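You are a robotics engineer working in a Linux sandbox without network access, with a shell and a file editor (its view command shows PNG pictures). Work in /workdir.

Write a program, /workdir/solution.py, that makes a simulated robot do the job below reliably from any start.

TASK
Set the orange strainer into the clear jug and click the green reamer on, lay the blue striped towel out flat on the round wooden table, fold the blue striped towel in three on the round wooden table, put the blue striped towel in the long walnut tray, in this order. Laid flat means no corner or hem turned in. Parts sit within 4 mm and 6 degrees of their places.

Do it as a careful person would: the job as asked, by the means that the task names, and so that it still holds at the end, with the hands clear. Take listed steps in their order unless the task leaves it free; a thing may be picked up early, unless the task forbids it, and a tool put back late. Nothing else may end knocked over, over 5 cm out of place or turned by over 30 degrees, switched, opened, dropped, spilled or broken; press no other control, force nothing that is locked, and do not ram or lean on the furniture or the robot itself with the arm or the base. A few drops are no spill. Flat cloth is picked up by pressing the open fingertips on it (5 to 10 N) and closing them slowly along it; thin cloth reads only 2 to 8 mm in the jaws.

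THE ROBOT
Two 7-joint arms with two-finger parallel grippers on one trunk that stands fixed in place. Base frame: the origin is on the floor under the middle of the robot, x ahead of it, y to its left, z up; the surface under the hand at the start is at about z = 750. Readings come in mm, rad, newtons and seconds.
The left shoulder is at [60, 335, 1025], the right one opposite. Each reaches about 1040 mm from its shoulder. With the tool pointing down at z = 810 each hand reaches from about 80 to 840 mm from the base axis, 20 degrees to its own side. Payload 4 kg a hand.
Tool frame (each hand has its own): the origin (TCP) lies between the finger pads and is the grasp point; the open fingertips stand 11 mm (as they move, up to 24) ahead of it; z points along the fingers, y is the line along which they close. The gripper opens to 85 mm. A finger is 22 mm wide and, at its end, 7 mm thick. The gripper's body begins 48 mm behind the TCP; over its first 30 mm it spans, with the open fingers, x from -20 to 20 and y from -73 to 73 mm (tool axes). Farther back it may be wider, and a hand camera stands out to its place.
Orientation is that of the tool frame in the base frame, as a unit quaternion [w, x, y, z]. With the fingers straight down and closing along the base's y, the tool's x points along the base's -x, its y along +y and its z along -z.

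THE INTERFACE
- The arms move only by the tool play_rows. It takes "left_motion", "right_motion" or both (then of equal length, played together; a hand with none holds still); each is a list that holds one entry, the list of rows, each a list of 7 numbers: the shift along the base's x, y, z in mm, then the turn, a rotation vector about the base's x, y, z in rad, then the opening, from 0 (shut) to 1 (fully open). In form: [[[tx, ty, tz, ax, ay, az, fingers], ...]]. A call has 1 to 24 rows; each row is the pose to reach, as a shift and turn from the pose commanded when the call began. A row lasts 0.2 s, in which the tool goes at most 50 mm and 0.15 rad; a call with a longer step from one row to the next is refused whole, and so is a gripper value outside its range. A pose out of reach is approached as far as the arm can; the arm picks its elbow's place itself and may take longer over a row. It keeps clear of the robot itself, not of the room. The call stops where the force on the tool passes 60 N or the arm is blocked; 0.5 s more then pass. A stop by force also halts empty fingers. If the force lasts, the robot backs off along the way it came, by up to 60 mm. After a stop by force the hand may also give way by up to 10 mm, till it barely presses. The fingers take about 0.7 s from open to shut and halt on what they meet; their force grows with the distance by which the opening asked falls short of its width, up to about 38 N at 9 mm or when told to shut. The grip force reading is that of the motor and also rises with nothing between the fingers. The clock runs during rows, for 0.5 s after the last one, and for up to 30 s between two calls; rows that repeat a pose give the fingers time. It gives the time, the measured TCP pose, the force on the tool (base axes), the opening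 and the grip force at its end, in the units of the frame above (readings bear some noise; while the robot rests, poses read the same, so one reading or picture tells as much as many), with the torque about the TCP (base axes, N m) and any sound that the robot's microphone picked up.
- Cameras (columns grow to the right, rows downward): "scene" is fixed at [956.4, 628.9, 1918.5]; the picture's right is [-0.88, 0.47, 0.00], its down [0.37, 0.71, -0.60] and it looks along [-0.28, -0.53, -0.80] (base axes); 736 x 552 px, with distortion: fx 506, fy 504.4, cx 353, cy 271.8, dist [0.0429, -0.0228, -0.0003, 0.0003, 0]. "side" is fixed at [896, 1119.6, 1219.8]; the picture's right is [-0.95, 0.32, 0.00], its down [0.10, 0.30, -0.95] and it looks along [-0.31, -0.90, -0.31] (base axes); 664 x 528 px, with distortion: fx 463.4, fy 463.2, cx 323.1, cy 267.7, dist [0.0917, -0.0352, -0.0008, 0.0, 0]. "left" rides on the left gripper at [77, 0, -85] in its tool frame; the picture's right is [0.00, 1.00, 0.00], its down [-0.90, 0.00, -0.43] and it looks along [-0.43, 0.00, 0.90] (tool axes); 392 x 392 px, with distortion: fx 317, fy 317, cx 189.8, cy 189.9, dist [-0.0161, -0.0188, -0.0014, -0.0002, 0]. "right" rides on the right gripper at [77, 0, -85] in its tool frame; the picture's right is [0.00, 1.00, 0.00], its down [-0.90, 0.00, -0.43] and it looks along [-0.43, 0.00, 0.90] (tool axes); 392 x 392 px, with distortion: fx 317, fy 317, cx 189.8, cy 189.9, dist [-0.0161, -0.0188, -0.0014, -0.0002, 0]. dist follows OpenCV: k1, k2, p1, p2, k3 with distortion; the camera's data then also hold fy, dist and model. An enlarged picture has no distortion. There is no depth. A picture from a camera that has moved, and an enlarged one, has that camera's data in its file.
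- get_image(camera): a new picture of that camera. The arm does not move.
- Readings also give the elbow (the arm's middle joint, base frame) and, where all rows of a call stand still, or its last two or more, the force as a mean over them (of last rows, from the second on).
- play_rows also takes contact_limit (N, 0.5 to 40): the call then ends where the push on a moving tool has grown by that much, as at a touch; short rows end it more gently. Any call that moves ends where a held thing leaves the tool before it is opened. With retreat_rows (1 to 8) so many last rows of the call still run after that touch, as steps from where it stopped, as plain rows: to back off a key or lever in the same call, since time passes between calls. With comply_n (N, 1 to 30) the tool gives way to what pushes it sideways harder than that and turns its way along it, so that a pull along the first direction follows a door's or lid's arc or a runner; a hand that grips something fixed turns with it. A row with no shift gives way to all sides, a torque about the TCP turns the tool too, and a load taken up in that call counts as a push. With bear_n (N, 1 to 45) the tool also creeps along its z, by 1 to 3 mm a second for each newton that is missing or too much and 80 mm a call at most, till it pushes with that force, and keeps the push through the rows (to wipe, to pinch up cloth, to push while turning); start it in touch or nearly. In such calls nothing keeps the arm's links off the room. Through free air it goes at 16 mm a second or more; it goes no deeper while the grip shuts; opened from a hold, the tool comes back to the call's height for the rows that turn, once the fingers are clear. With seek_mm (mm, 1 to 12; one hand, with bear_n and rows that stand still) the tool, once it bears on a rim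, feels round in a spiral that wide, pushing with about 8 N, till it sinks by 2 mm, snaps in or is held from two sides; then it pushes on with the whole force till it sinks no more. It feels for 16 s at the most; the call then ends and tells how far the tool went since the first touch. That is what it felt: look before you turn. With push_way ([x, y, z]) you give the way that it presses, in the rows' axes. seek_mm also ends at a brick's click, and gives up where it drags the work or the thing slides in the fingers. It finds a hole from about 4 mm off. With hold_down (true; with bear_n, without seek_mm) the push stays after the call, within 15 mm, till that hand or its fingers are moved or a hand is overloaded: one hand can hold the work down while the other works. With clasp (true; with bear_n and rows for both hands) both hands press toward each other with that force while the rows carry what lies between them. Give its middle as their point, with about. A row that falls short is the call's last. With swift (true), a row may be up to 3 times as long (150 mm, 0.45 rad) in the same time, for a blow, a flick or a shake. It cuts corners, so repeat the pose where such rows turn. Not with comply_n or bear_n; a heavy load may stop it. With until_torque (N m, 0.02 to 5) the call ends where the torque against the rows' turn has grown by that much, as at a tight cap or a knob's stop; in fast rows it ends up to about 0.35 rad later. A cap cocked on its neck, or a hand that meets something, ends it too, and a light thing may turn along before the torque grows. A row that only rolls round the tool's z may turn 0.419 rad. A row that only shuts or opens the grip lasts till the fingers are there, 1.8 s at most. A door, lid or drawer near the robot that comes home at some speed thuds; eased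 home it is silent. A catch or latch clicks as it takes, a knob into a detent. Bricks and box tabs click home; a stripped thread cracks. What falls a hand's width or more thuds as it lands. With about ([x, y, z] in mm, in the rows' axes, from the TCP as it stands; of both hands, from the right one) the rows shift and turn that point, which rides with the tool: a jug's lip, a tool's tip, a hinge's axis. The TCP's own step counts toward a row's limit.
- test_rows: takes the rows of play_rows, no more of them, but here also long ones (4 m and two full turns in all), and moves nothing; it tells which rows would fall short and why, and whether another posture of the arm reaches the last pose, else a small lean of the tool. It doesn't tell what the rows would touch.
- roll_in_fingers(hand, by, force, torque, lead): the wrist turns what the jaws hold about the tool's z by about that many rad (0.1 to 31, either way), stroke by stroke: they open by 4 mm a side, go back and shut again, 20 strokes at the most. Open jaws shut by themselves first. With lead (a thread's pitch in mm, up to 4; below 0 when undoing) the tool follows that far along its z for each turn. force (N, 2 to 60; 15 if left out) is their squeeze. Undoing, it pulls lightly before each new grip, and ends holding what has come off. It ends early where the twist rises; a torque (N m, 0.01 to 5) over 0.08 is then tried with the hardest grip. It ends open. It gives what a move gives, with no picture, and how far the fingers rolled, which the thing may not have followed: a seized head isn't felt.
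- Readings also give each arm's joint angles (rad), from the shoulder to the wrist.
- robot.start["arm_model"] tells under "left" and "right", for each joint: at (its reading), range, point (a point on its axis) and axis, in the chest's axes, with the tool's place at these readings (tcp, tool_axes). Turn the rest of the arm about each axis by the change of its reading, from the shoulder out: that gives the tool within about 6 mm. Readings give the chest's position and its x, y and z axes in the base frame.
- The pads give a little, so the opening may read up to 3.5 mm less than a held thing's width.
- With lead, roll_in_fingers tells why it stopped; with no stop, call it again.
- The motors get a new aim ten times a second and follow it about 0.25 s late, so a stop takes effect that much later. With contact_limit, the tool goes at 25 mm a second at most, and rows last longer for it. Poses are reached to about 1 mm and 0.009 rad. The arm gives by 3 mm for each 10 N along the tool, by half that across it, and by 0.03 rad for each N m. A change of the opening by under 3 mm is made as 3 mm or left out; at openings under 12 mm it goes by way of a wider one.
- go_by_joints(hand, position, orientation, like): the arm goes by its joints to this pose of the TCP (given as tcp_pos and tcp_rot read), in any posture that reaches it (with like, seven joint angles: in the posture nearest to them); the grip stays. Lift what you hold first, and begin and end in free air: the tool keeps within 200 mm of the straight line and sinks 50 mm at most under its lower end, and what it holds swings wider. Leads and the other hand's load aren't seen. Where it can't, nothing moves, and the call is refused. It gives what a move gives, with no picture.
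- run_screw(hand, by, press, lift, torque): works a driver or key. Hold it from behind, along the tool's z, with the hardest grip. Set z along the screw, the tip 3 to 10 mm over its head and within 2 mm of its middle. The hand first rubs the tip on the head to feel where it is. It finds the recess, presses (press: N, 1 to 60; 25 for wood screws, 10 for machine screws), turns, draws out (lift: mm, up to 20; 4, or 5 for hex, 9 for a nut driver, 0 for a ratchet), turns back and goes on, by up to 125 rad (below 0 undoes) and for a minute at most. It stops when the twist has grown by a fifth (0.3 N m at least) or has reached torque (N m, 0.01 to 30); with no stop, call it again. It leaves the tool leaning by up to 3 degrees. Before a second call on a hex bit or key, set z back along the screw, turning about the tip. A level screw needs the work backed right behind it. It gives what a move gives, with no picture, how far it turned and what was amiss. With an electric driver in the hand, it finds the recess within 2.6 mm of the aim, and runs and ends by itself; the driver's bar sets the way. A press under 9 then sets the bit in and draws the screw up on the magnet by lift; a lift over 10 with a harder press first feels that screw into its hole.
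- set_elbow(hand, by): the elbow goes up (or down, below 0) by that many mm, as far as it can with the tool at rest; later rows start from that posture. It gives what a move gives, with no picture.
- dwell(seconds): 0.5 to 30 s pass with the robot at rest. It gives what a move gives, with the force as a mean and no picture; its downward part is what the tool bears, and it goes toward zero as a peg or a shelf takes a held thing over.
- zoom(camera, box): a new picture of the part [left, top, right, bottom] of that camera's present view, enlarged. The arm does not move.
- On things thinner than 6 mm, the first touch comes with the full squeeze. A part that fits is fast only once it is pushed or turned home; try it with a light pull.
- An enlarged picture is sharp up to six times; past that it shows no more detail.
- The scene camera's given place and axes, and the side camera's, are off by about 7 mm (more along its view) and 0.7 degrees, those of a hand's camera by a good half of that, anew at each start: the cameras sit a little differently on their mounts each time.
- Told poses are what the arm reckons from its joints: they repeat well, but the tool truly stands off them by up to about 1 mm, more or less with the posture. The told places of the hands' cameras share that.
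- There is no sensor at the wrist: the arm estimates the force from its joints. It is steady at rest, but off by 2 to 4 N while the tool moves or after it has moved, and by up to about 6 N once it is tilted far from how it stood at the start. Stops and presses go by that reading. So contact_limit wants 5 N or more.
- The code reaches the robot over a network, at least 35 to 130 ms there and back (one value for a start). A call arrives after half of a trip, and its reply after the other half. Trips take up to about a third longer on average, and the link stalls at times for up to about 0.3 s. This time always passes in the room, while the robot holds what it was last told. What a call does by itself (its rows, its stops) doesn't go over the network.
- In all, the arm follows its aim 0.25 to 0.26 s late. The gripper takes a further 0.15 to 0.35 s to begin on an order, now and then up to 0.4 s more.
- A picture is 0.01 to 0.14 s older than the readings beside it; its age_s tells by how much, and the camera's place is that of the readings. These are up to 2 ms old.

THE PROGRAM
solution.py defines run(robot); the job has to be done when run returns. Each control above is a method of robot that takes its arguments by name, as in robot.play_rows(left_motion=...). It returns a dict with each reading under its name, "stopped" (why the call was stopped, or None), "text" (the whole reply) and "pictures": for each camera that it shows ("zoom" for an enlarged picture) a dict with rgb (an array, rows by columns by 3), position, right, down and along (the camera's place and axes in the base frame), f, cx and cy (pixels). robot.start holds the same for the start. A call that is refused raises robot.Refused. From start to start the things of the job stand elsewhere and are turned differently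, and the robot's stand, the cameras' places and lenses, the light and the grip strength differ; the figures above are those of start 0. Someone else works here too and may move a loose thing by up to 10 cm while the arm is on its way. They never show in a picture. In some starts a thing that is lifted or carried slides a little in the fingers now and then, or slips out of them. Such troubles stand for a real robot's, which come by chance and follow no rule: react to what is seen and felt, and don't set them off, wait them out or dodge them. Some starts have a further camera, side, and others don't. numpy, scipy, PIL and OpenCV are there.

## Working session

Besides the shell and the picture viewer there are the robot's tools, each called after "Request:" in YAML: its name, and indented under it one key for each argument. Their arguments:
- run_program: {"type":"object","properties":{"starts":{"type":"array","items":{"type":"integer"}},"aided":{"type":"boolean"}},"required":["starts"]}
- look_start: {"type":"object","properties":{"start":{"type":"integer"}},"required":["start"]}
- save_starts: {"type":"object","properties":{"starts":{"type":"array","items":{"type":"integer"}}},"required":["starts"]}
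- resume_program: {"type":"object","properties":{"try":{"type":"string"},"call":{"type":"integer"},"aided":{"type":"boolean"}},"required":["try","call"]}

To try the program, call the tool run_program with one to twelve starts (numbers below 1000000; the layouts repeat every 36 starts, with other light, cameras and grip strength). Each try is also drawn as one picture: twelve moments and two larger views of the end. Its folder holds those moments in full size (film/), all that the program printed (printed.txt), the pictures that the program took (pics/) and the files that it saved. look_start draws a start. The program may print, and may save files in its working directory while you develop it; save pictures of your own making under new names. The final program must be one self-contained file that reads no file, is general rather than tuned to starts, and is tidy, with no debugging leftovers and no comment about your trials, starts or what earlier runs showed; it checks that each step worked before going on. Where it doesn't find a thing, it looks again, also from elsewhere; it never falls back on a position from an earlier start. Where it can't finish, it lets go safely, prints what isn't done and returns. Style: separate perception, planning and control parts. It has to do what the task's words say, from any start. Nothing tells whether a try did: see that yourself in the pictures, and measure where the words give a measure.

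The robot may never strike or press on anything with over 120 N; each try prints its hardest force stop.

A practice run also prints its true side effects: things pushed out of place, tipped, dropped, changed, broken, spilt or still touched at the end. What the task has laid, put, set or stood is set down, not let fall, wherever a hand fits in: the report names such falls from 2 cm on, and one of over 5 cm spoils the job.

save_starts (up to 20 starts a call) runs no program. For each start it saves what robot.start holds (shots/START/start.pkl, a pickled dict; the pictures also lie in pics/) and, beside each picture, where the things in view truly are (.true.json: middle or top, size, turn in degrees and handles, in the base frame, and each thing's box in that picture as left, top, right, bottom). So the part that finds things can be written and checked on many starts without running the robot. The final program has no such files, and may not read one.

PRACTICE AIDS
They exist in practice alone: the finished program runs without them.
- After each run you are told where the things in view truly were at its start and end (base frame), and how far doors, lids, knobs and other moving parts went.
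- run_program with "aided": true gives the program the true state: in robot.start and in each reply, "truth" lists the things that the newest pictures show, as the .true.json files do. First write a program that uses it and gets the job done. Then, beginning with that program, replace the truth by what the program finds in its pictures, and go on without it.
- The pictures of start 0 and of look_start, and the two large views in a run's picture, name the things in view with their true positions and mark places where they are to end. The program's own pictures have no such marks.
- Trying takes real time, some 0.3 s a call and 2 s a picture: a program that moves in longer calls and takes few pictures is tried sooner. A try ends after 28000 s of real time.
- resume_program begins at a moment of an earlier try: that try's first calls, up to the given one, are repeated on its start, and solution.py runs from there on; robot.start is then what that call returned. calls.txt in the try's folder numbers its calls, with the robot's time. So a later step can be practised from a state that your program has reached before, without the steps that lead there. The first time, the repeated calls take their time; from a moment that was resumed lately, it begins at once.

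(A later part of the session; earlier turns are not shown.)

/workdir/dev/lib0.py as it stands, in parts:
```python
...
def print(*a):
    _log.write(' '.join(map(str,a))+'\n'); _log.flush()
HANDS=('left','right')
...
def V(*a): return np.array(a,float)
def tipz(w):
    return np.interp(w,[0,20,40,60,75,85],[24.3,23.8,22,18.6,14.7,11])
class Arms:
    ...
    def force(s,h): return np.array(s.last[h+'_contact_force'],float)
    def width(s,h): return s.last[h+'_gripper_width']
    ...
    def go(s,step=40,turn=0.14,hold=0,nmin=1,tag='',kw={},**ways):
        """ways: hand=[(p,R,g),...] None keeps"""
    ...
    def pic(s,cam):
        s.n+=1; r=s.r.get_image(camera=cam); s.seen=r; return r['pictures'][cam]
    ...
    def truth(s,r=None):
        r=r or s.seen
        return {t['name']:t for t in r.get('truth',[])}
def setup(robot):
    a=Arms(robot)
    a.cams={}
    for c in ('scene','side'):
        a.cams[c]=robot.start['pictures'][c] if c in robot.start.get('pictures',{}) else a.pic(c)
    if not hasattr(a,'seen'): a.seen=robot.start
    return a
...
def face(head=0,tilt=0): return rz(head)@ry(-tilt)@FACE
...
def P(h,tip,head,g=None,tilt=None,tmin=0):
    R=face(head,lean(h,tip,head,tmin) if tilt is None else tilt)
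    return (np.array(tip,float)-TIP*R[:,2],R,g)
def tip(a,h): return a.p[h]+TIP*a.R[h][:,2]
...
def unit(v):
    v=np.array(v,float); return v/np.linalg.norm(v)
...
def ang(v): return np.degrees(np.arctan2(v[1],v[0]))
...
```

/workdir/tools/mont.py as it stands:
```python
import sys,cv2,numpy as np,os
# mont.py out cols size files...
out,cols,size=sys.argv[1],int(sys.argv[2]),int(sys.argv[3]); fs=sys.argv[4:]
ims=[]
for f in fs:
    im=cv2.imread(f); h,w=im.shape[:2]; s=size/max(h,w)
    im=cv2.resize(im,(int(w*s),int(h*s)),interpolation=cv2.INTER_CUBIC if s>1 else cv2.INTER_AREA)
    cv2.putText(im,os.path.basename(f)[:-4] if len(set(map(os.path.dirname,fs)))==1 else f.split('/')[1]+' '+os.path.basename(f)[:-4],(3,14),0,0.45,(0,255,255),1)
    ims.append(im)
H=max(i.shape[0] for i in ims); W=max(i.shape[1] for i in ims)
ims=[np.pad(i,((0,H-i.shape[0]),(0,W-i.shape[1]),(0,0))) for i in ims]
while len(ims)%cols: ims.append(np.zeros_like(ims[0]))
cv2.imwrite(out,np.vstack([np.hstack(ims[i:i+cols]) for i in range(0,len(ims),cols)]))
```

```bash
cd /workdir; for r in $(ls -d runs/* | tail -6); do echo $r; stat -c %y $r/film.png; tail -22 $r/log.txt | cut -c1-200; cat $r/printed.txt | tail -3; done
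```

```text
runs/019_start1
1970-01-01 00:00:00.000000000 +0000
  6   14.7 view | l [525.3  81.  941.1] F[ 1.2 -0.1 -1.6] w85.3 g0
  8   18.4 view | l [502.6 125.6 867.6] F[-0.7 -2.  -2.4] w85.3 g0
 10   22.3 view | r [ 535.5   68.8 1040.5] F[0.9 0.  1.9] w85.3 g0 | l [ 399.7  450.4 1074.4] F[ 0.5  0.1 -0.6] w85.3 g0
 12   24.4 view | r [524.7  92.3 940.5] F[ 0.6 -0.5  1.4] w85.3 g0
 14   28.5 view | r [558.9  57.4 940.2] F[0.9 2.1 2. ] w85.3 g0
 16   30.6 view | r [510.8  42.6 867.8] F[0.5 2.5 1.7] w85.3 g0
 18   32.9  | r [ 462.1 -171.4 1039.8] F[-0.2  1.8  0.1] w85.3 g0
head 40.74934542534882
   tilt right 0
 20   35.8 above | r [ 400.  -219.9  780.6] F[2.7 1.3 2.4] w29.6 g0
 21   37.0 press | r [ 399.3 -218.7  775.4] F[-2.1 -0.4 20. ] w30.7 g3
 22   39.2 close | r [ 401.4 -217.5  776.2] F[ 0.5  3.2 16.4] w2.9 g10
 23   40.2 lift | r [ 399.6 -219.7  795.3] F[ 1.9 -0.2  1.5] w2.3 g7
 24   45.1  | r [ 202.3 -171.2 1123.6] F[ 0.4 -0.6  2.4] w2.1 g6
   towel [[237, -160, 867], [218, -188, 1043], [202, -217, 748], [220, -163, 755]] top 1110.0 open 0.16 {}
 26   50.5  | r [ 788.9 -170.7  798.9] F[ 0.3  1.  -0.9] w2.1 g6
 27   51.7 put | r [ 790.1 -170.5  780.8] F[-0.4 -0.6  9.5] w2.1 g6
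 28   55.1 open | r [ 790.  -170.6  778.6] F[0.3 0.3 5. ] w29.9 g0
 29   56.3 up | r [ 788.  -170.8  845.2] F[ 1.5 -0.1  2.1] w29.9 g0
 30   59.9  | r [ 503.3 -171.  1140.4] F[1.2 1.3 1.4] w85.3 g0
   towel [[593, -166, 770], [767, -177, 752], [479, -219, 766], [456, -177, 756]] top 782.0 open 0.35 {}
real 117.68547511100769
runs/019_start12
1970-01-01 00:00:00.000000000 +0000
  6   12.9 view | l [ 624.9 -119.4  940.4] F[ 3.1 -0.5  0. ] w85.0 g0
  8   15.1 view | l [602.9 -73.8 868. ] F[ 1.8  0.4 -0.2] w85.0 g0
 10   19.5 view | r [ 634.6 -133.8 1040.9] F[0.7 0.4 1.1] w85.0 g0 | l [ 400.7  449.3 1074.2] F[ 0.  -1.1  0.2] w85.0 g0
 12   22.3 view | r [ 624.6 -108.2  940.3] F[1.6 0.9 1.5] w85.0 g0
 14   25.5 view | r [ 658.9 -142.8  940.9] F[ 1.   0.2 -0.2] w85.0 g0
 16   27.7 view | r [ 610.  -157.   868.1] F[ 2.7 -0.5  1.3] w85.0 g0
 18   29.9  | r [ 562.  -371.2 1040.5] F[ 0.5 -0.1  0.4] w85.0 g0
head 40.749345425348764
   tilt right 0
 20   32.3 above | r [ 500.  -419.6  780.5] F[ 2.9 -0.8  0.6] w29.7 g0
 21   33.5 press | r [ 500.8 -419.9  775. ] F[-0.6 -0.9 13.4] w30.4 g2
 22   35.9 close | r [ 501.8 -419.   775.8] F[ 0.5  0.9 10.4] w2.8 g9
 23   36.9 lift | r [ 499.9 -420.   795.7] F[ 1.4 -0.3  0.1] w2.1 g7
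 24   41.8  | r [ 302.8 -371.3 1123.9] F[ 1.8 -0.7 -0.1] w2.1 g7
   towel [[341, -417, 864], [293, -386, 1047], [398, -388, 751], [259, -365, 660]] top 1109.0 open 0.14 {}
 26   46.0  | r [ 883.5 -371.2  797.3] F[0.1 0.  1. ] w2.1 g7
 27   47.2 put | r [ 883.9 -370.8  780. ] F[0.1 0.6 7. ] w2.1 g7
 28   50.3 open | r [ 883.3 -371.3  778.1] F[ 0.8 -0.5  5.1] w30.1 g0
 29   51.4 up | r [ 882.  -370.8  845.4] F[ 2.2 -1.5  0.9] w30.1 g0
 30   55.0  | r [ 603.1 -370.4 1140.2] F[ 1.  -0.4 -0.3] w85.0 g0
   towel [[713, -401, 751], [869, -401, 770], [583, -376, 751], [487, -377, 751]] top 787.0 open 0.46 {}
real 111.36096262931824
runs/019_start13
1970-01-01 00:00:00.000000000 +0000
  6   15.0 view | l [675.4  30.7 940.3] F[1.1 0.7 1.5] w85.3 g0
  8   17.4 view | l [654.   76.6 868. ] F[-0.8  0.1  2.6] w85.3 g0
 10   21.9 view | r [ 684.7   15.7 1041. ] F[ 0.3 -1.4  1.7] w85.3 g0 | l [ 400.1  449.8 1074.7] F[-1.4  0.4 -1.1] w85.3 g0
 12   24.8 view | r [674.7  41.3 939.7] F[ 0.5 -1.9  2.6] w85.3 g0
 14   28.2 view | r [708.4   7.2 940.1] F[ 1.9 -2.4  0.4] w85.3 g0
 16   30.6 view | r [660.9  -9.3 867. ] F[ 1.6 -2.8  2.6] w85.3 g0
 18   33.5  | r [ 612.5 -220.1 1040.2] F[ 1.3 -1.4  0.2] w85.3 g0
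head 40.749345425348764
   tilt right 0
 20   36.1 above | r [ 550.5 -269.5  780.3] F[ 1.4 -1.5  1.1] w30.0 g0
 21   37.3 press | r [ 551.1 -269.6  776.2] F[-0.4 -1.9 14.6] w30.5 g1
 22   39.6 close | r [ 552.3 -267.   777.1] F[-1.2  1.5 14.5] w3.5 g9
 23   40.6 lift | r [ 550.5 -270.   794.8] F[ 0.7 -1.1 -0.1] w2.7 g6
 24   46.2  | r [ 352.8 -220.7 1123.6] F[0.7 0.  2.3] w1.9 g4
   towel [[387, -209, 861], [363, -236, 1042], [359, -253, 745], [371, -192, 755]] top 1109.0 open 0.17 {}
 26   50.7  | r [ 929.3 -221.3  793.2] F[ 0.7 -0.1  2. ] w1.9 g4
 27   51.7 put | r [ 930.2 -220.5  780.6] F[-1.  -0.5  7.2] w1.9 g4
 28   54.6 open | r [ 930.1 -220.1  779.4] F[ 0.2 -1.3  6.4] w30.5 g0
 29   55.9 up | r [ 928.7 -221.   844.4] F[ 0.6 -0.5  2.3] w30.0 g0
 30   58.7  | r [ 652.5 -220.7 1140.6] F[ 0.8 -1.1  1.5] w85.3 g0
   towel [[757, -237, 761], [944, -238, 753], [635, -275, 757], [575, -147, 758]] top 781.0 open 0.39 {}
real 116.75683665275574
runs/019_start2
1970-01-01 00:00:00.000000000 +0000
  6   14.3 view | l [624.9 -19.  940.4] F[-0.8  0.3  2.4] w85.2 g0
  8   16.7 view | l [603.1  26.  867.3] F[-0.2  1.5 -0.6] w85.2 g0
 10   21.0 view | r [ 634.7  -33.3 1040.8] F[ 2.3 -1.9  0.6] w85.2 g0 | l [ 399.7  450.1 1073.9] F[-1.5  0.5 -1.2] w85.2 g0
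 12   23.9 view | r [624.3  -8.6 940. ] F[ 0.5 -2.2  1.6] w85.2 g0
 14   27.3 view | r [658.1 -42.5 939.9] F[ 2.6 -3.1  0.1] w85.2 g0
 16   29.6 view | r [610.5 -57.6 867.1] F[ 2.2 -3.3 -0.9] w85.2 g0
 18   31.9  | r [ 562.2 -271.3 1041.1] F[ 0.4 -2.5 -1.1] w85.2 g0
head 40.749345425348764
   tilt right 0
 20   34.5 above | r [ 500.  -320.2  780.5] F[-0.2 -2.7  2.1] w29.6 g0
 21   35.8 press | r [ 499.9 -319.9  775.6] F[-4.4 -4.6 14. ] w30.4 g3
 22   38.0 close | r [ 501.3 -318.   776.4] F[-2.2 -0.9 11.5] w4.0 g6
 23   39.5 lift | r [ 500.1 -320.4  795.7] F[-0.9 -2.5 -0.8] w1.6 g34
 24   44.5  | r [ 302.8 -271.2 1123.2] F[-2.1 -2.4  0. ] w1.6 g34
   towel [[354, -245, 866], [307, -292, 1050], [315, -321, 749], [314, -239, 754]] top 1109.0 open 0.17 {}
 26   49.6  | r [ 882.  -271.5  796.3] F[ 0.4 -1.5 -0.3] w1.6 g34
 27   50.9 put | r [ 883.4 -271.2  780.3] F[-0.7 -4.3  4.2] w1.6 g34
 28   53.9 open | r [ 883.4 -271.2  779.1] F[-0.4 -1.6  3.4] w29.6 g0
 29   55.1 up | r [ 881.4 -272.3  843.4] F[ 1.  -3.2 -1.3] w29.6 g0
 30   58.6  | r [ 605.7 -269.4 1142.6] F[ 0.4 -2.4 -0.4] w85.2 g0
   towel [[698, -249, 763], [872, -286, 752], [601, -320, 751], [596, -233, 754]] top 792.0 open 0.28 {}
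real 120.46623516082764
runs/019_start24
1970-01-01 00:00:00.000000000 +0000
  6   13.7 view | l [675.2  80.5 941. ] F[ 1.7 -1.1 -2. ] w85.2 g0
  8   15.9 view | l [653.4 126.  868. ] F[ 3.8  0.  -1.1] w85.2 g0
 10   20.6 view | r [ 684.3   66.6 1040.4] F[-1.7  1.5  1.3] w85.2 g0 | l [ 400.   449.5 1074.5] F[ 0.  -1.7 -0.2] w85.2 g0
 12   22.8 view | r [675.4  90.5 941. ] F[-0.1  1.   2.3] w85.2 g0
 14   26.4 view | r [709.4  56.1 941.4] F[-1.7  0.5  1.2] w85.2 g0
 16   29.3 view | r [660.5  42.3 868.2] F[0.2 0.6 0.6] w85.2 g0
 18   32.2  | r [ 612.1 -170.  1040.3] F[-0.5  0.3  1.3] w85.2 g0
head 40.74934542534882
   tilt right 0
 20   35.5 above | r [ 550.  -219.6  781.1] F[-0.7  1.4  0.7] w30.0 g0
 21   36.8 press | r [ 551.  -219.6  776.5] F[-2.7  0.3 12.4] w30.4 g2
 22   39.0 close | r [ 551.2 -217.7  776.9] F[-2.   4.  11.2] w1.2 g29
 23   40.0 lift | r [ 550.  -219.9  796.5] F[-2.   1.   0.8] w0.8 g29
 24   44.9  | r [ 352.8 -171.3 1123.9] F[-1.6  2.5 -0.7] w0.8 g29
   towel [[366, -208, 868], [314, -173, 1040], [435, -217, 751], [334, -142, 668]] top 1102.0 open 0.15 {}
 26   49.2  | r [ 928.5 -171.5  794.2] F[-0.4  1.7  1.4] w0.8 g29
 27   50.3 put | r [ 929.1 -169.9  781.1] F[-2.  -0.9  6.6] w0.8 g29
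 28   53.2 open | r [ 928.9 -170.2  778.6] F[0.2 2.4 4.4] w29.6 g0
 29   54.5 up | r [ 927.5 -170.9  844.9] F[-0.5  0.8  1.7] w29.6 g0
 30   58.1  | r [ 653.6 -170.7 1140.9] F[0.8 1.5 0.7] w85.2 g0
   towel [[744, -219, 752], [898, -230, 775], [614, -204, 751], [533, -140, 751]] top 782.0 open 0.38 {}
real 112.82115602493286
runs/019_start7
1970-01-01 00:00:00.000000000 +0000
  6   14.9 view | l [575.5  31.  940.5] F[-0.6 -0.1  1.5] w85.3 g0
  8   17.1 view | l [553.6  75.8 868.4] F[-1.3  0.   0.6] w85.3 g0
 10   22.5 view | r [ 584.3   16.5 1040.7] F[2.  0.8 1.8] w85.3 g0 | l [ 400.5  449.8 1073.9] F[-1.1 -0.8  0.2] w85.3 g0
 12   24.5 view | r [574.7  41.2 942. ] F[0.5 0.2 1.1] w85.3 g0
 14   28.4 view | r [609.2   7.8 940.7] F[ 2.7 -0.7  0.3] w85.3 g0
 16   30.5 view | r [559.7  -5.9 868.5] F[1.5 0.2 1.8] w85.3 g0
 18   32.7  | r [ 512.3 -220.8 1041.4] F[ 1.7  0.1 -0.9] w85.3 g0
head 40.749345425348764
   tilt right 0
 20   35.1 above | r [ 450.  -269.1  781. ] F[1.3 1.5 1.3] w29.6 g0
 21   36.3 press | r [ 449.8 -268.9  775.6] F[-1.6  0.9 13.9] w29.9 g2
 22   38.6 close | r [ 451.6 -267.4  776.6] F[ 0.3  1.9 13.7] w2.7 g16
 23   39.5 lift | r [ 449.9 -269.6  795.5] F[ 0.6  1.5 -2. ] w2.7 g14
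 24   44.3  | r [ 252.6 -220.6 1123.8] F[0.8 1.2 0.2] w2.0 g11
   towel [[241, -234, 869], [262, -228, 1043], [256, -238, 751], [241, -228, 744]] top 1109.0 open 0.12 {}
 26   48.5  | r [ 835.8 -221.9  797.4] F[1.  1.2 0.8] w2.0 g11
 27   49.6 put | r [ 837.5 -219.9  780.6] F[ 1.1 -0.3  8. ] w2.0 g12
 28   52.7 open | r [ 837.5 -220.2  780.1] F[1.4 0.7 6.9] w29.9 g0
 29   54.6 up | r [ 835.9 -220.8  846.8] F[ 1.5 -0.4 -1.1] w29.9 g0
 30   58.1  | r [ 553.3 -220.9 1139.8] F[1.9 1.9 1.9] w85.3 g0
   towel [[649, -259, 769], [824, -189, 753], [533, -290, 757], [462, -213, 755]] top 781.0 open 0.49 {}
real 106.61840748786926
```

```bash
cd /workdir; ls runs/019_start24/pics/*.png | xargs -n1 basename | tr '\n' ' '; python3 tools/mont.py view/m.png 6 330 $(for s in 24 13; do ls runs/019_start$s/pics/*.png | grep -v /000_ | grep -E 'left|right'; done) ; python3 tools/mont.py view/m2.png 3 560 $(for s in 1 12 24 7 2 13; do ls runs/019_start$s/pics/*right.png | tail -1; done)
```

```text
000_left.png 000_right.png 000_scene.png 000_side.png 004_left.png 006_left.png 009_left.png 011_left.png 014_right.png 016_right.png 019_right.png 021_right.png 024_right.png 032_scene.png 040_right.png 
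```

View /workdir/view/m.png

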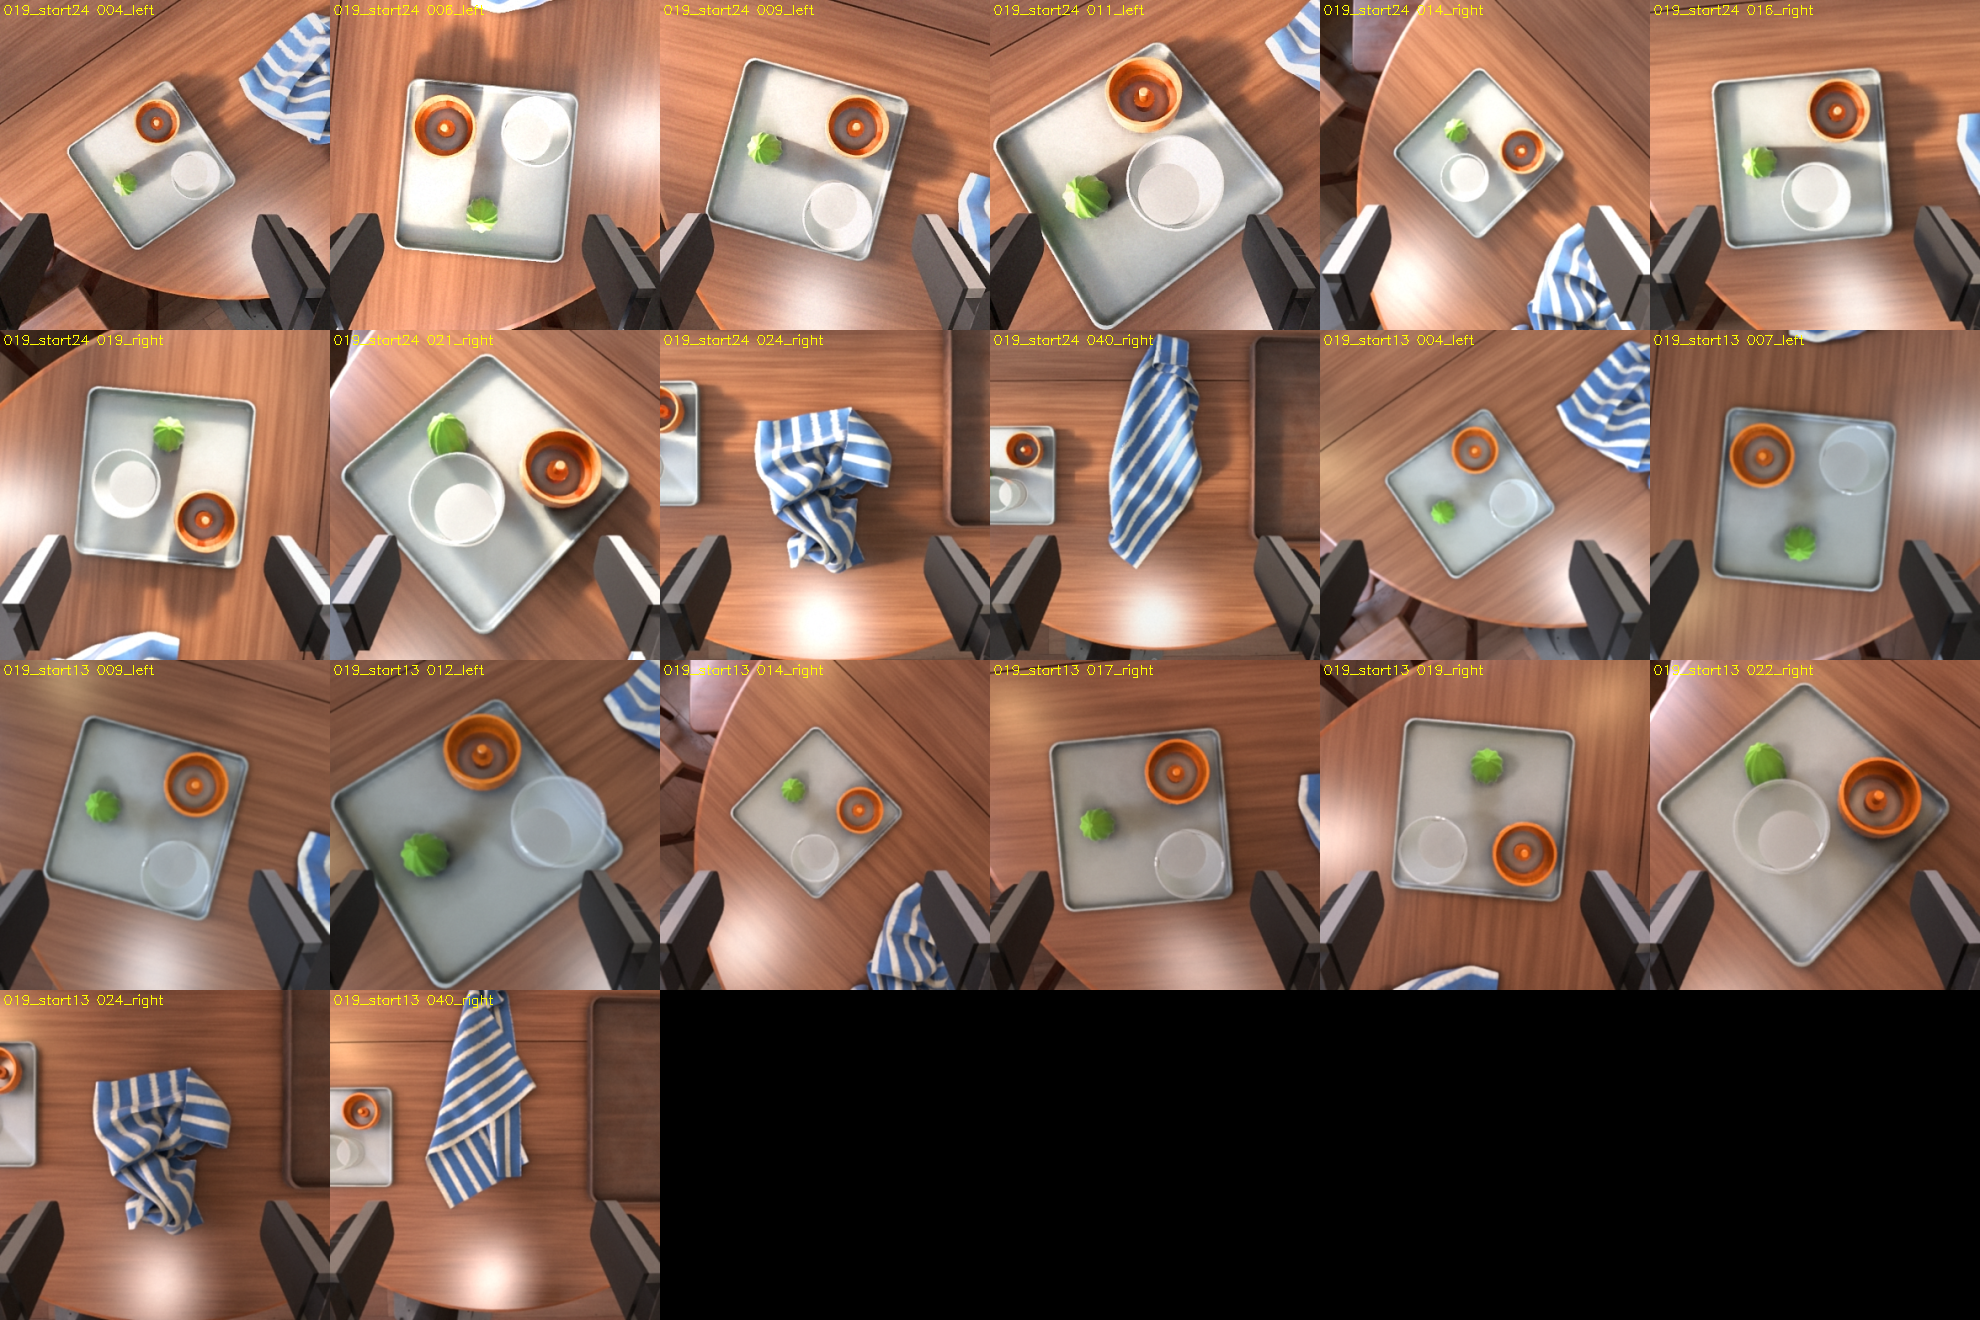

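View /workdir/view/m2.png

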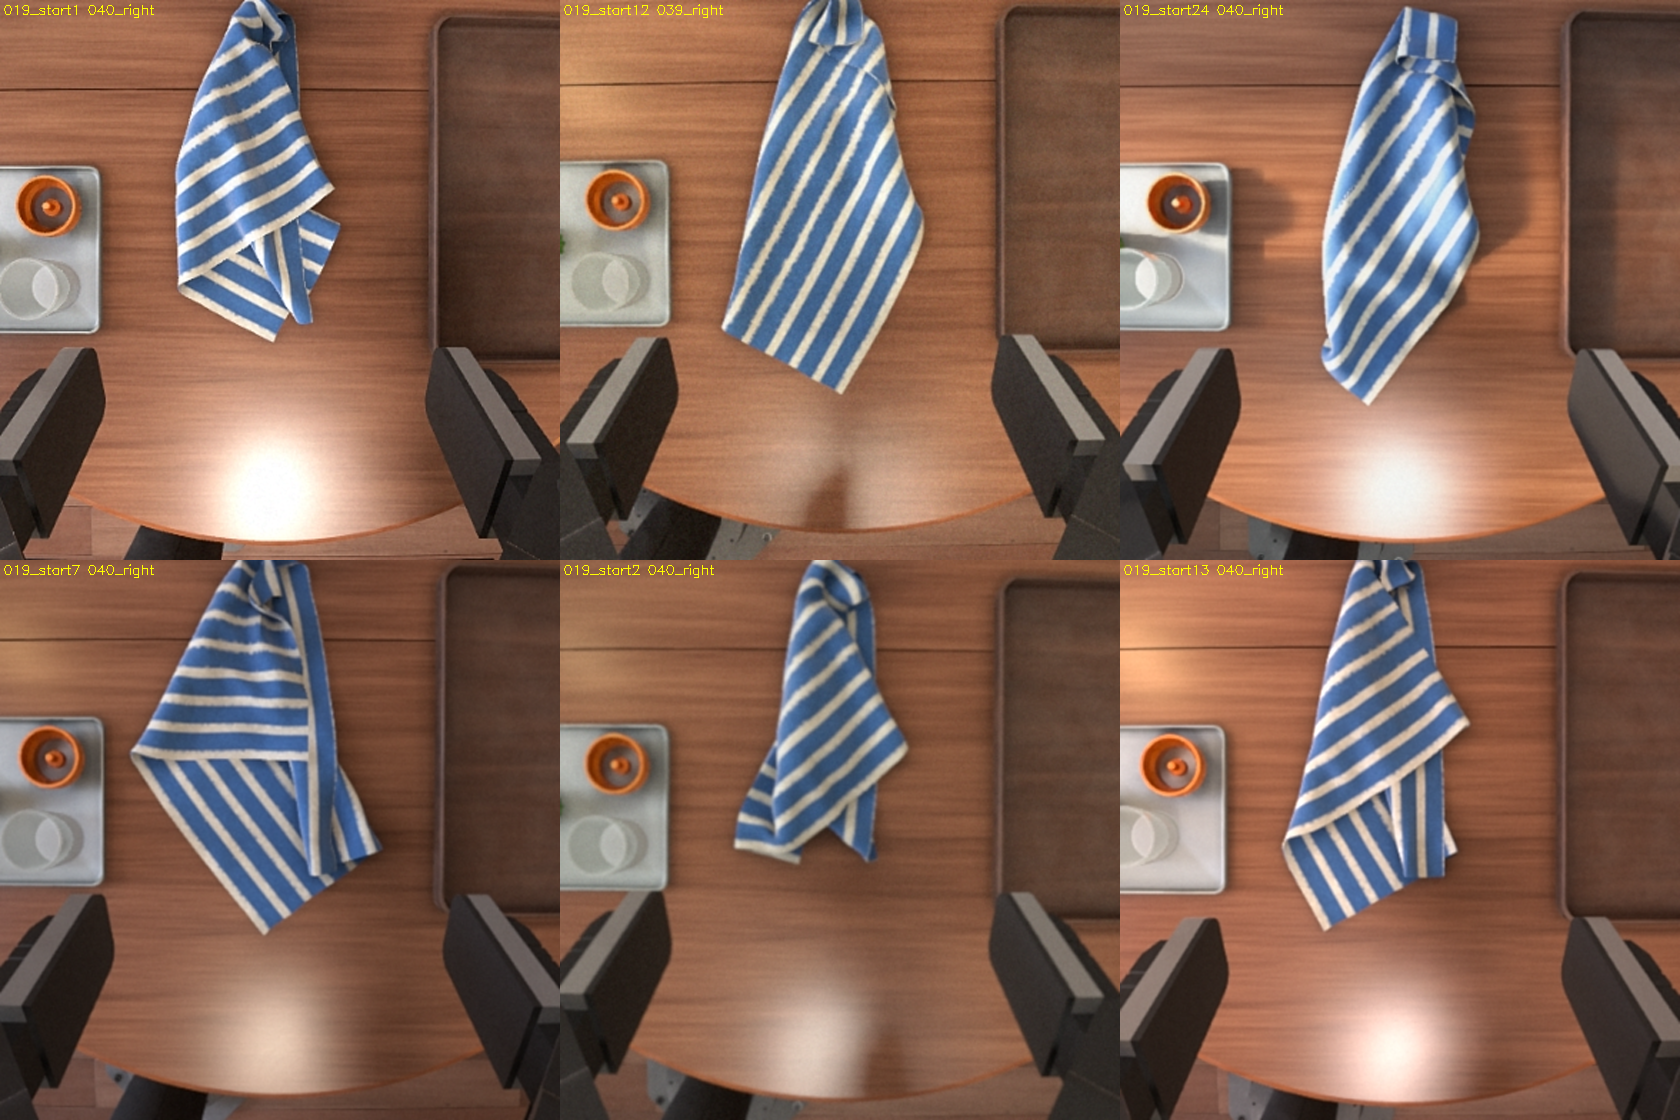

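```bash
cd /workdir; cat > dev/e8.py <<'E'
def corners(a):
    a.pic('scene'); return np.array(a.truth()['blue striped towel']['own_corners'])
def run(robot):
    a=setup(robot); c=corners(a)
    a.report=lambda *k:None
    a.go(right=[P('right',(450,-450,900),45),P('right',(450,-450,900),90)],left=[P('left',(400,-100,900),-45),P('left',(400,-100,900),-90)])
    idx=dict(right=2,left=3)
    for inner,w,press in [(30,34,2.5),(22,26,2.5),(40,44,2.5),(34,26,2.5),(50,54,2.5),(40,30,2.5),(30,34,1.2),(30,44,2.5)]:
        c=corners(a); f=c.copy(); f[:,2]=750
        es=unit(f[2]-f[3]); el=V(-es[1],es[0],0); out=[]
        T={}
        for h,sg in (('right',-1),('left',1)):
            pt=f[idx[h]]+es*sg*15+el*(inner-w/2); R=face(ang(es*sg),0)
            T[h]=(pt,R)
        at=lambda h,z:(T[h][0]+[0,0,z+tipz(w)],T[h][1],w/85)
        a.go(**{h:[at(h,40),at(h,8)] for h in HANDS})
        a.go(**{h:at(h,-press) for h in HANDS},step=5); F={h:a.force(h)[2] for h in HANDS}
        t0=a.last['clock']
        a.go(**{h:(None,None,0) for h in HANDS}); t1=a.last['clock']
        w1={h:(a.width(h),a.last[h+'_gripper_force']) for h in HANDS}
        a.go(**{h:(a.p[h]+[0,0,40],) for h in HANDS},step=15)
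        c2=corners(a); a.pic('left'); a.pic('right')
        for h in HANDS:
            d=c2[idx[h]]-tip(a,h)
            out.append('%s F%.0f w%.1f g%.0f -> w%.1f g%.0f corner z%.0f el%.0f es%.0f'%(h[0],F[h],*w1[h],a.width(h),a.last[h+'_gripper_force'],d[2],d@el,d@es))
        a.go(**{h:(a.p[h]+[0,0,-40+press+4]-el*15,) for h in HANDS},step=15)
        a.go(**{h:(None,None,30/85) for h in HANDS})
        a.go(**{h:[(a.p[h]-el*45,),(a.p[h]-el*45+[0,0,50],)] for h in HANDS},step=15)
        print(inner,w,press,'t%.1f'%(t1-t0),*out,c[2:].astype(int).tolist(),sep=' | ')
    print(corners(a))
E
cat dev/lib0.py dev/e8.py > solution.py
```

```text
(no output)
```

Request:
resume_program:
  try: "015_start0"
  call: 61
  aided: true

```text
start 0: the program crashed; ended at 122 s after 15 calls; force stops 0; side effects: none; picture: runs/020_start0/film.png
truly, at the start (base frame, mm): press jug middle [566.0, -41.0, 784.0], turned -90.0 degrees; press strainer middle [651.0, -41.0, 767.0], turned -90.0 degrees; reamer middle [606.0, 44.0, 776.0], turned -90.0 degrees; blue striped towel middle [536.0, -268.0, 770.0], its own corners [[426.0, -225.0, 756.0], [435.0, -333.0, 753.0], [564.0, -295.0, 780.0], [633.0, -205.0, 751.0]], 24% lying open; round wooden table top [783.0, -281.0, 750.0], turned -90.0 degrees; long walnut tray inside top [671.0, -556.0, 755.0], turned -90.0 degrees; press tray middle [606.0, -1.0, 756.0], turned -90.0 degrees
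truly, at the end (base frame, mm): press jug middle [566.0, -41.0, 784.0], turned -90.0 degrees; press strainer middle [651.0, -41.0, 767.0], turned -90.0 degrees; reamer middle [606.0, 44.0, 776.0], turned -90.0 degrees; blue striped towel middle [553.0, -282.0, 751.0], its own corners [[754.0, -114.0, 754.0], [781.0, -398.0, 751.0], [363.0, -457.0, 751.0], [311.0, -168.0, 753.0]], 98% lying open; round wooden table top [783.0, -281.0, 750.0], turned -90.0 degrees; long walnut tray inside top [671.0, -556.0, 755.0], turned -90.0 degrees; long walnut tray middle [671.0, -556.0, 762.0], turned -90.0 degrees; press tray middle [606.0, -1.0, 756.0], turned -90.0 degrees
Traceback (most recent call last):
  File "solution.py", line 235, in run
    print(inner,w,press,'t%.1f'%(t1-t0),*out,c[2:].astype(int).tolist(),sep=' | ')
    ~~~~~^^^^^^^^^^^^^^^^^^^^^^^^^^^^^^^^^^^^^^^^^^^^^^^^^^^^^^^^^^^^^^^^^^^^^^^^^
TypeError: print() got an unexpected keyword argument 'sep'
```

```bash
cd /workdir; R=$(ls -d runs/* | tail -1); cat $R/log.txt; python3 tools/mont.py view/m.png 6 300 $(ls $R/pics/*.png | grep -E 'left|right' | tail -16)
```

```text
(no output)
```

View /workdir/view/m.png

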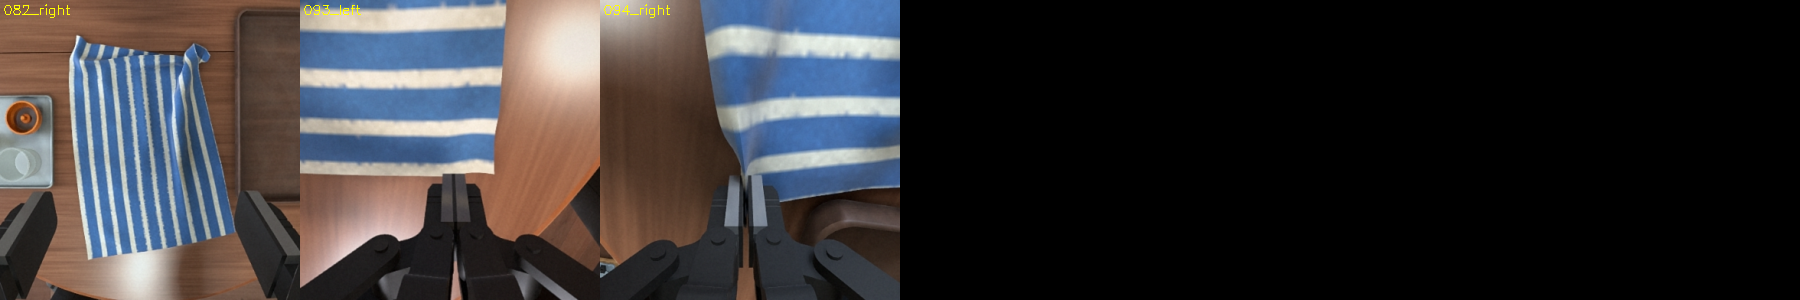

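```bash
cd /workdir; python3 - <<'E'
s=open('dev/e8.py').read()
s=s.replace(",sep=' | ')",")").replace("[0,0,-40+press+4]-el*15","[0,0,-40+press+7]+el*10").replace("-el*45","-el*35")
open('dev/e8.py','w').write(s)
E
cat dev/lib0.py dev/e8.py > solution.py
```

```text
(no output)
```

Request:
resume_program:
  try: "015_start0"
  call: 61
  aided: true

```text
start 0: the program ran to its end; ended at 205 s after 93 calls; force stops 0; side effects: none; picture: runs/021_start0/film.png
truly, at the start (base frame, mm): press jug middle [566.0, -41.0, 784.0], turned -90.0 degrees; press strainer middle [651.0, -41.0, 767.0], turned -90.0 degrees; reamer middle [606.0, 44.0, 776.0], turned -90.0 degrees; blue striped towel middle [536.0, -268.0, 770.0], its own corners [[426.0, -225.0, 756.0], [435.0, -333.0, 753.0], [564.0, -295.0, 780.0], [633.0, -205.0, 751.0]], 24% lying open; round wooden table top [783.0, -281.0, 750.0], turned -90.0 degrees; long walnut tray inside top [671.0, -556.0, 755.0], turned -90.0 degrees; press tray middle [606.0, -1.0, 756.0], turned -90.0 degrees
truly, at the end (base frame, mm): press jug middle [566.0, -41.0, 784.0], turned -90.0 degrees; press strainer middle [651.0, -41.0, 767.0], turned -90.0 degrees; reamer middle [606.0, 44.0, 776.0], turned -90.0 degrees; blue striped towel middle [434.0, -293.0, 744.0], its own corners [[624.0, -117.0, 753.0], [669.0, -400.0, 751.0], [307.0, -461.0, 691.0], [274.0, -196.0, 658.0]], 85% lying open; round wooden table top [783.0, -281.0, 750.0], turned -90.0 degrees; long walnut tray inside top [671.0, -556.0, 755.0], turned -90.0 degrees; long walnut tray middle [671.0, -556.0, 762.0], turned -90.0 degrees; press tray middle [606.0, -1.0, 756.0], turned -90.0 degrees
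```

```bash
cd /workdir; R=$(ls -d runs/* | tail -1); cat $R/log.txt; python3 tools/mont.py view/m.png 6 300 $(ls $R/pics/*.png | grep -E 'left|right' | tail -16)
```

```text
30 34 2.5 t2.1 l F7 w0.0 g30 -> w0.0 g31 corner z-28 el-30 es-9 r F9 w2.4 g38 -> w2.4 g38 corner z0 el1 es12 [[425, -449, 751], [372, -156, 753]]
22 26 2.5 t1.7 l F6 w0.0 g30 -> w0.0 g30 corner z-31 el-20 es-0 r F8 w1.9 g35 -> w1.9 g34 corner z-9 el-10 es3 [[397, -454, 751], [324, -170, 753]]
40 44 2.5 t2.0 l F6 w2.4 g38 -> w2.4 g38 corner z2 el1 es-16 r F9 w2.4 g38 -> w2.4 g38 corner z1 el1 es17 [[381, -455, 754], [317, -185, 753]]
34 26 2.5 t5.5 l F6 w0.0 g29 -> w0.0 g29 corner z-28 el-28 es-15 r F11 w0.0 g21 -> w0.0 g21 corner z-29 el-22 es12 [[390, -459, 751], [304, -184, 752]]
50 54 2.5 t5.6 l F7 w2.9 g14 -> w2.4 g13 corner z-17 el-2 es-14 r F11 w2.4 g38 -> w2.4 g38 corner z-21 el-3 es18 [[351, -468, 751], [267, -193, 744]]
40 30 2.5 t5.5 l F9 w2.9 g5 -> w1.6 g38 corner z-28 el-19 es-10 r F9 w2.9 g10 -> w2.9 g9 corner z-35 el-27 es15 [[348, -467, 751], [262, -201, 720]]
30 34 1.2 t2.4 l F5 w1.6 g37 -> w1.6 g38 corner z-36 el-23 es-16 r F7 w2.9 g38 -> w1.9 g38 corner z-4 el1 es12 [[311, -474, 752], [274, -199, 710]]
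30 44 2.5 t1.5 l F6 w1.9 g38 -> w1.6 g38 corner z-63 el-11 es-22 r F8 w1.9 g38 -> w1.9 g38 corner z-27 el3 es19 [[303, -472, 727], [276, -197, 693]]
[[ 624. -117.  753.]
 [ 669. -400.  751.]
 [ 307. -462.  691.]
 [ 274. -196.  658.]]
```

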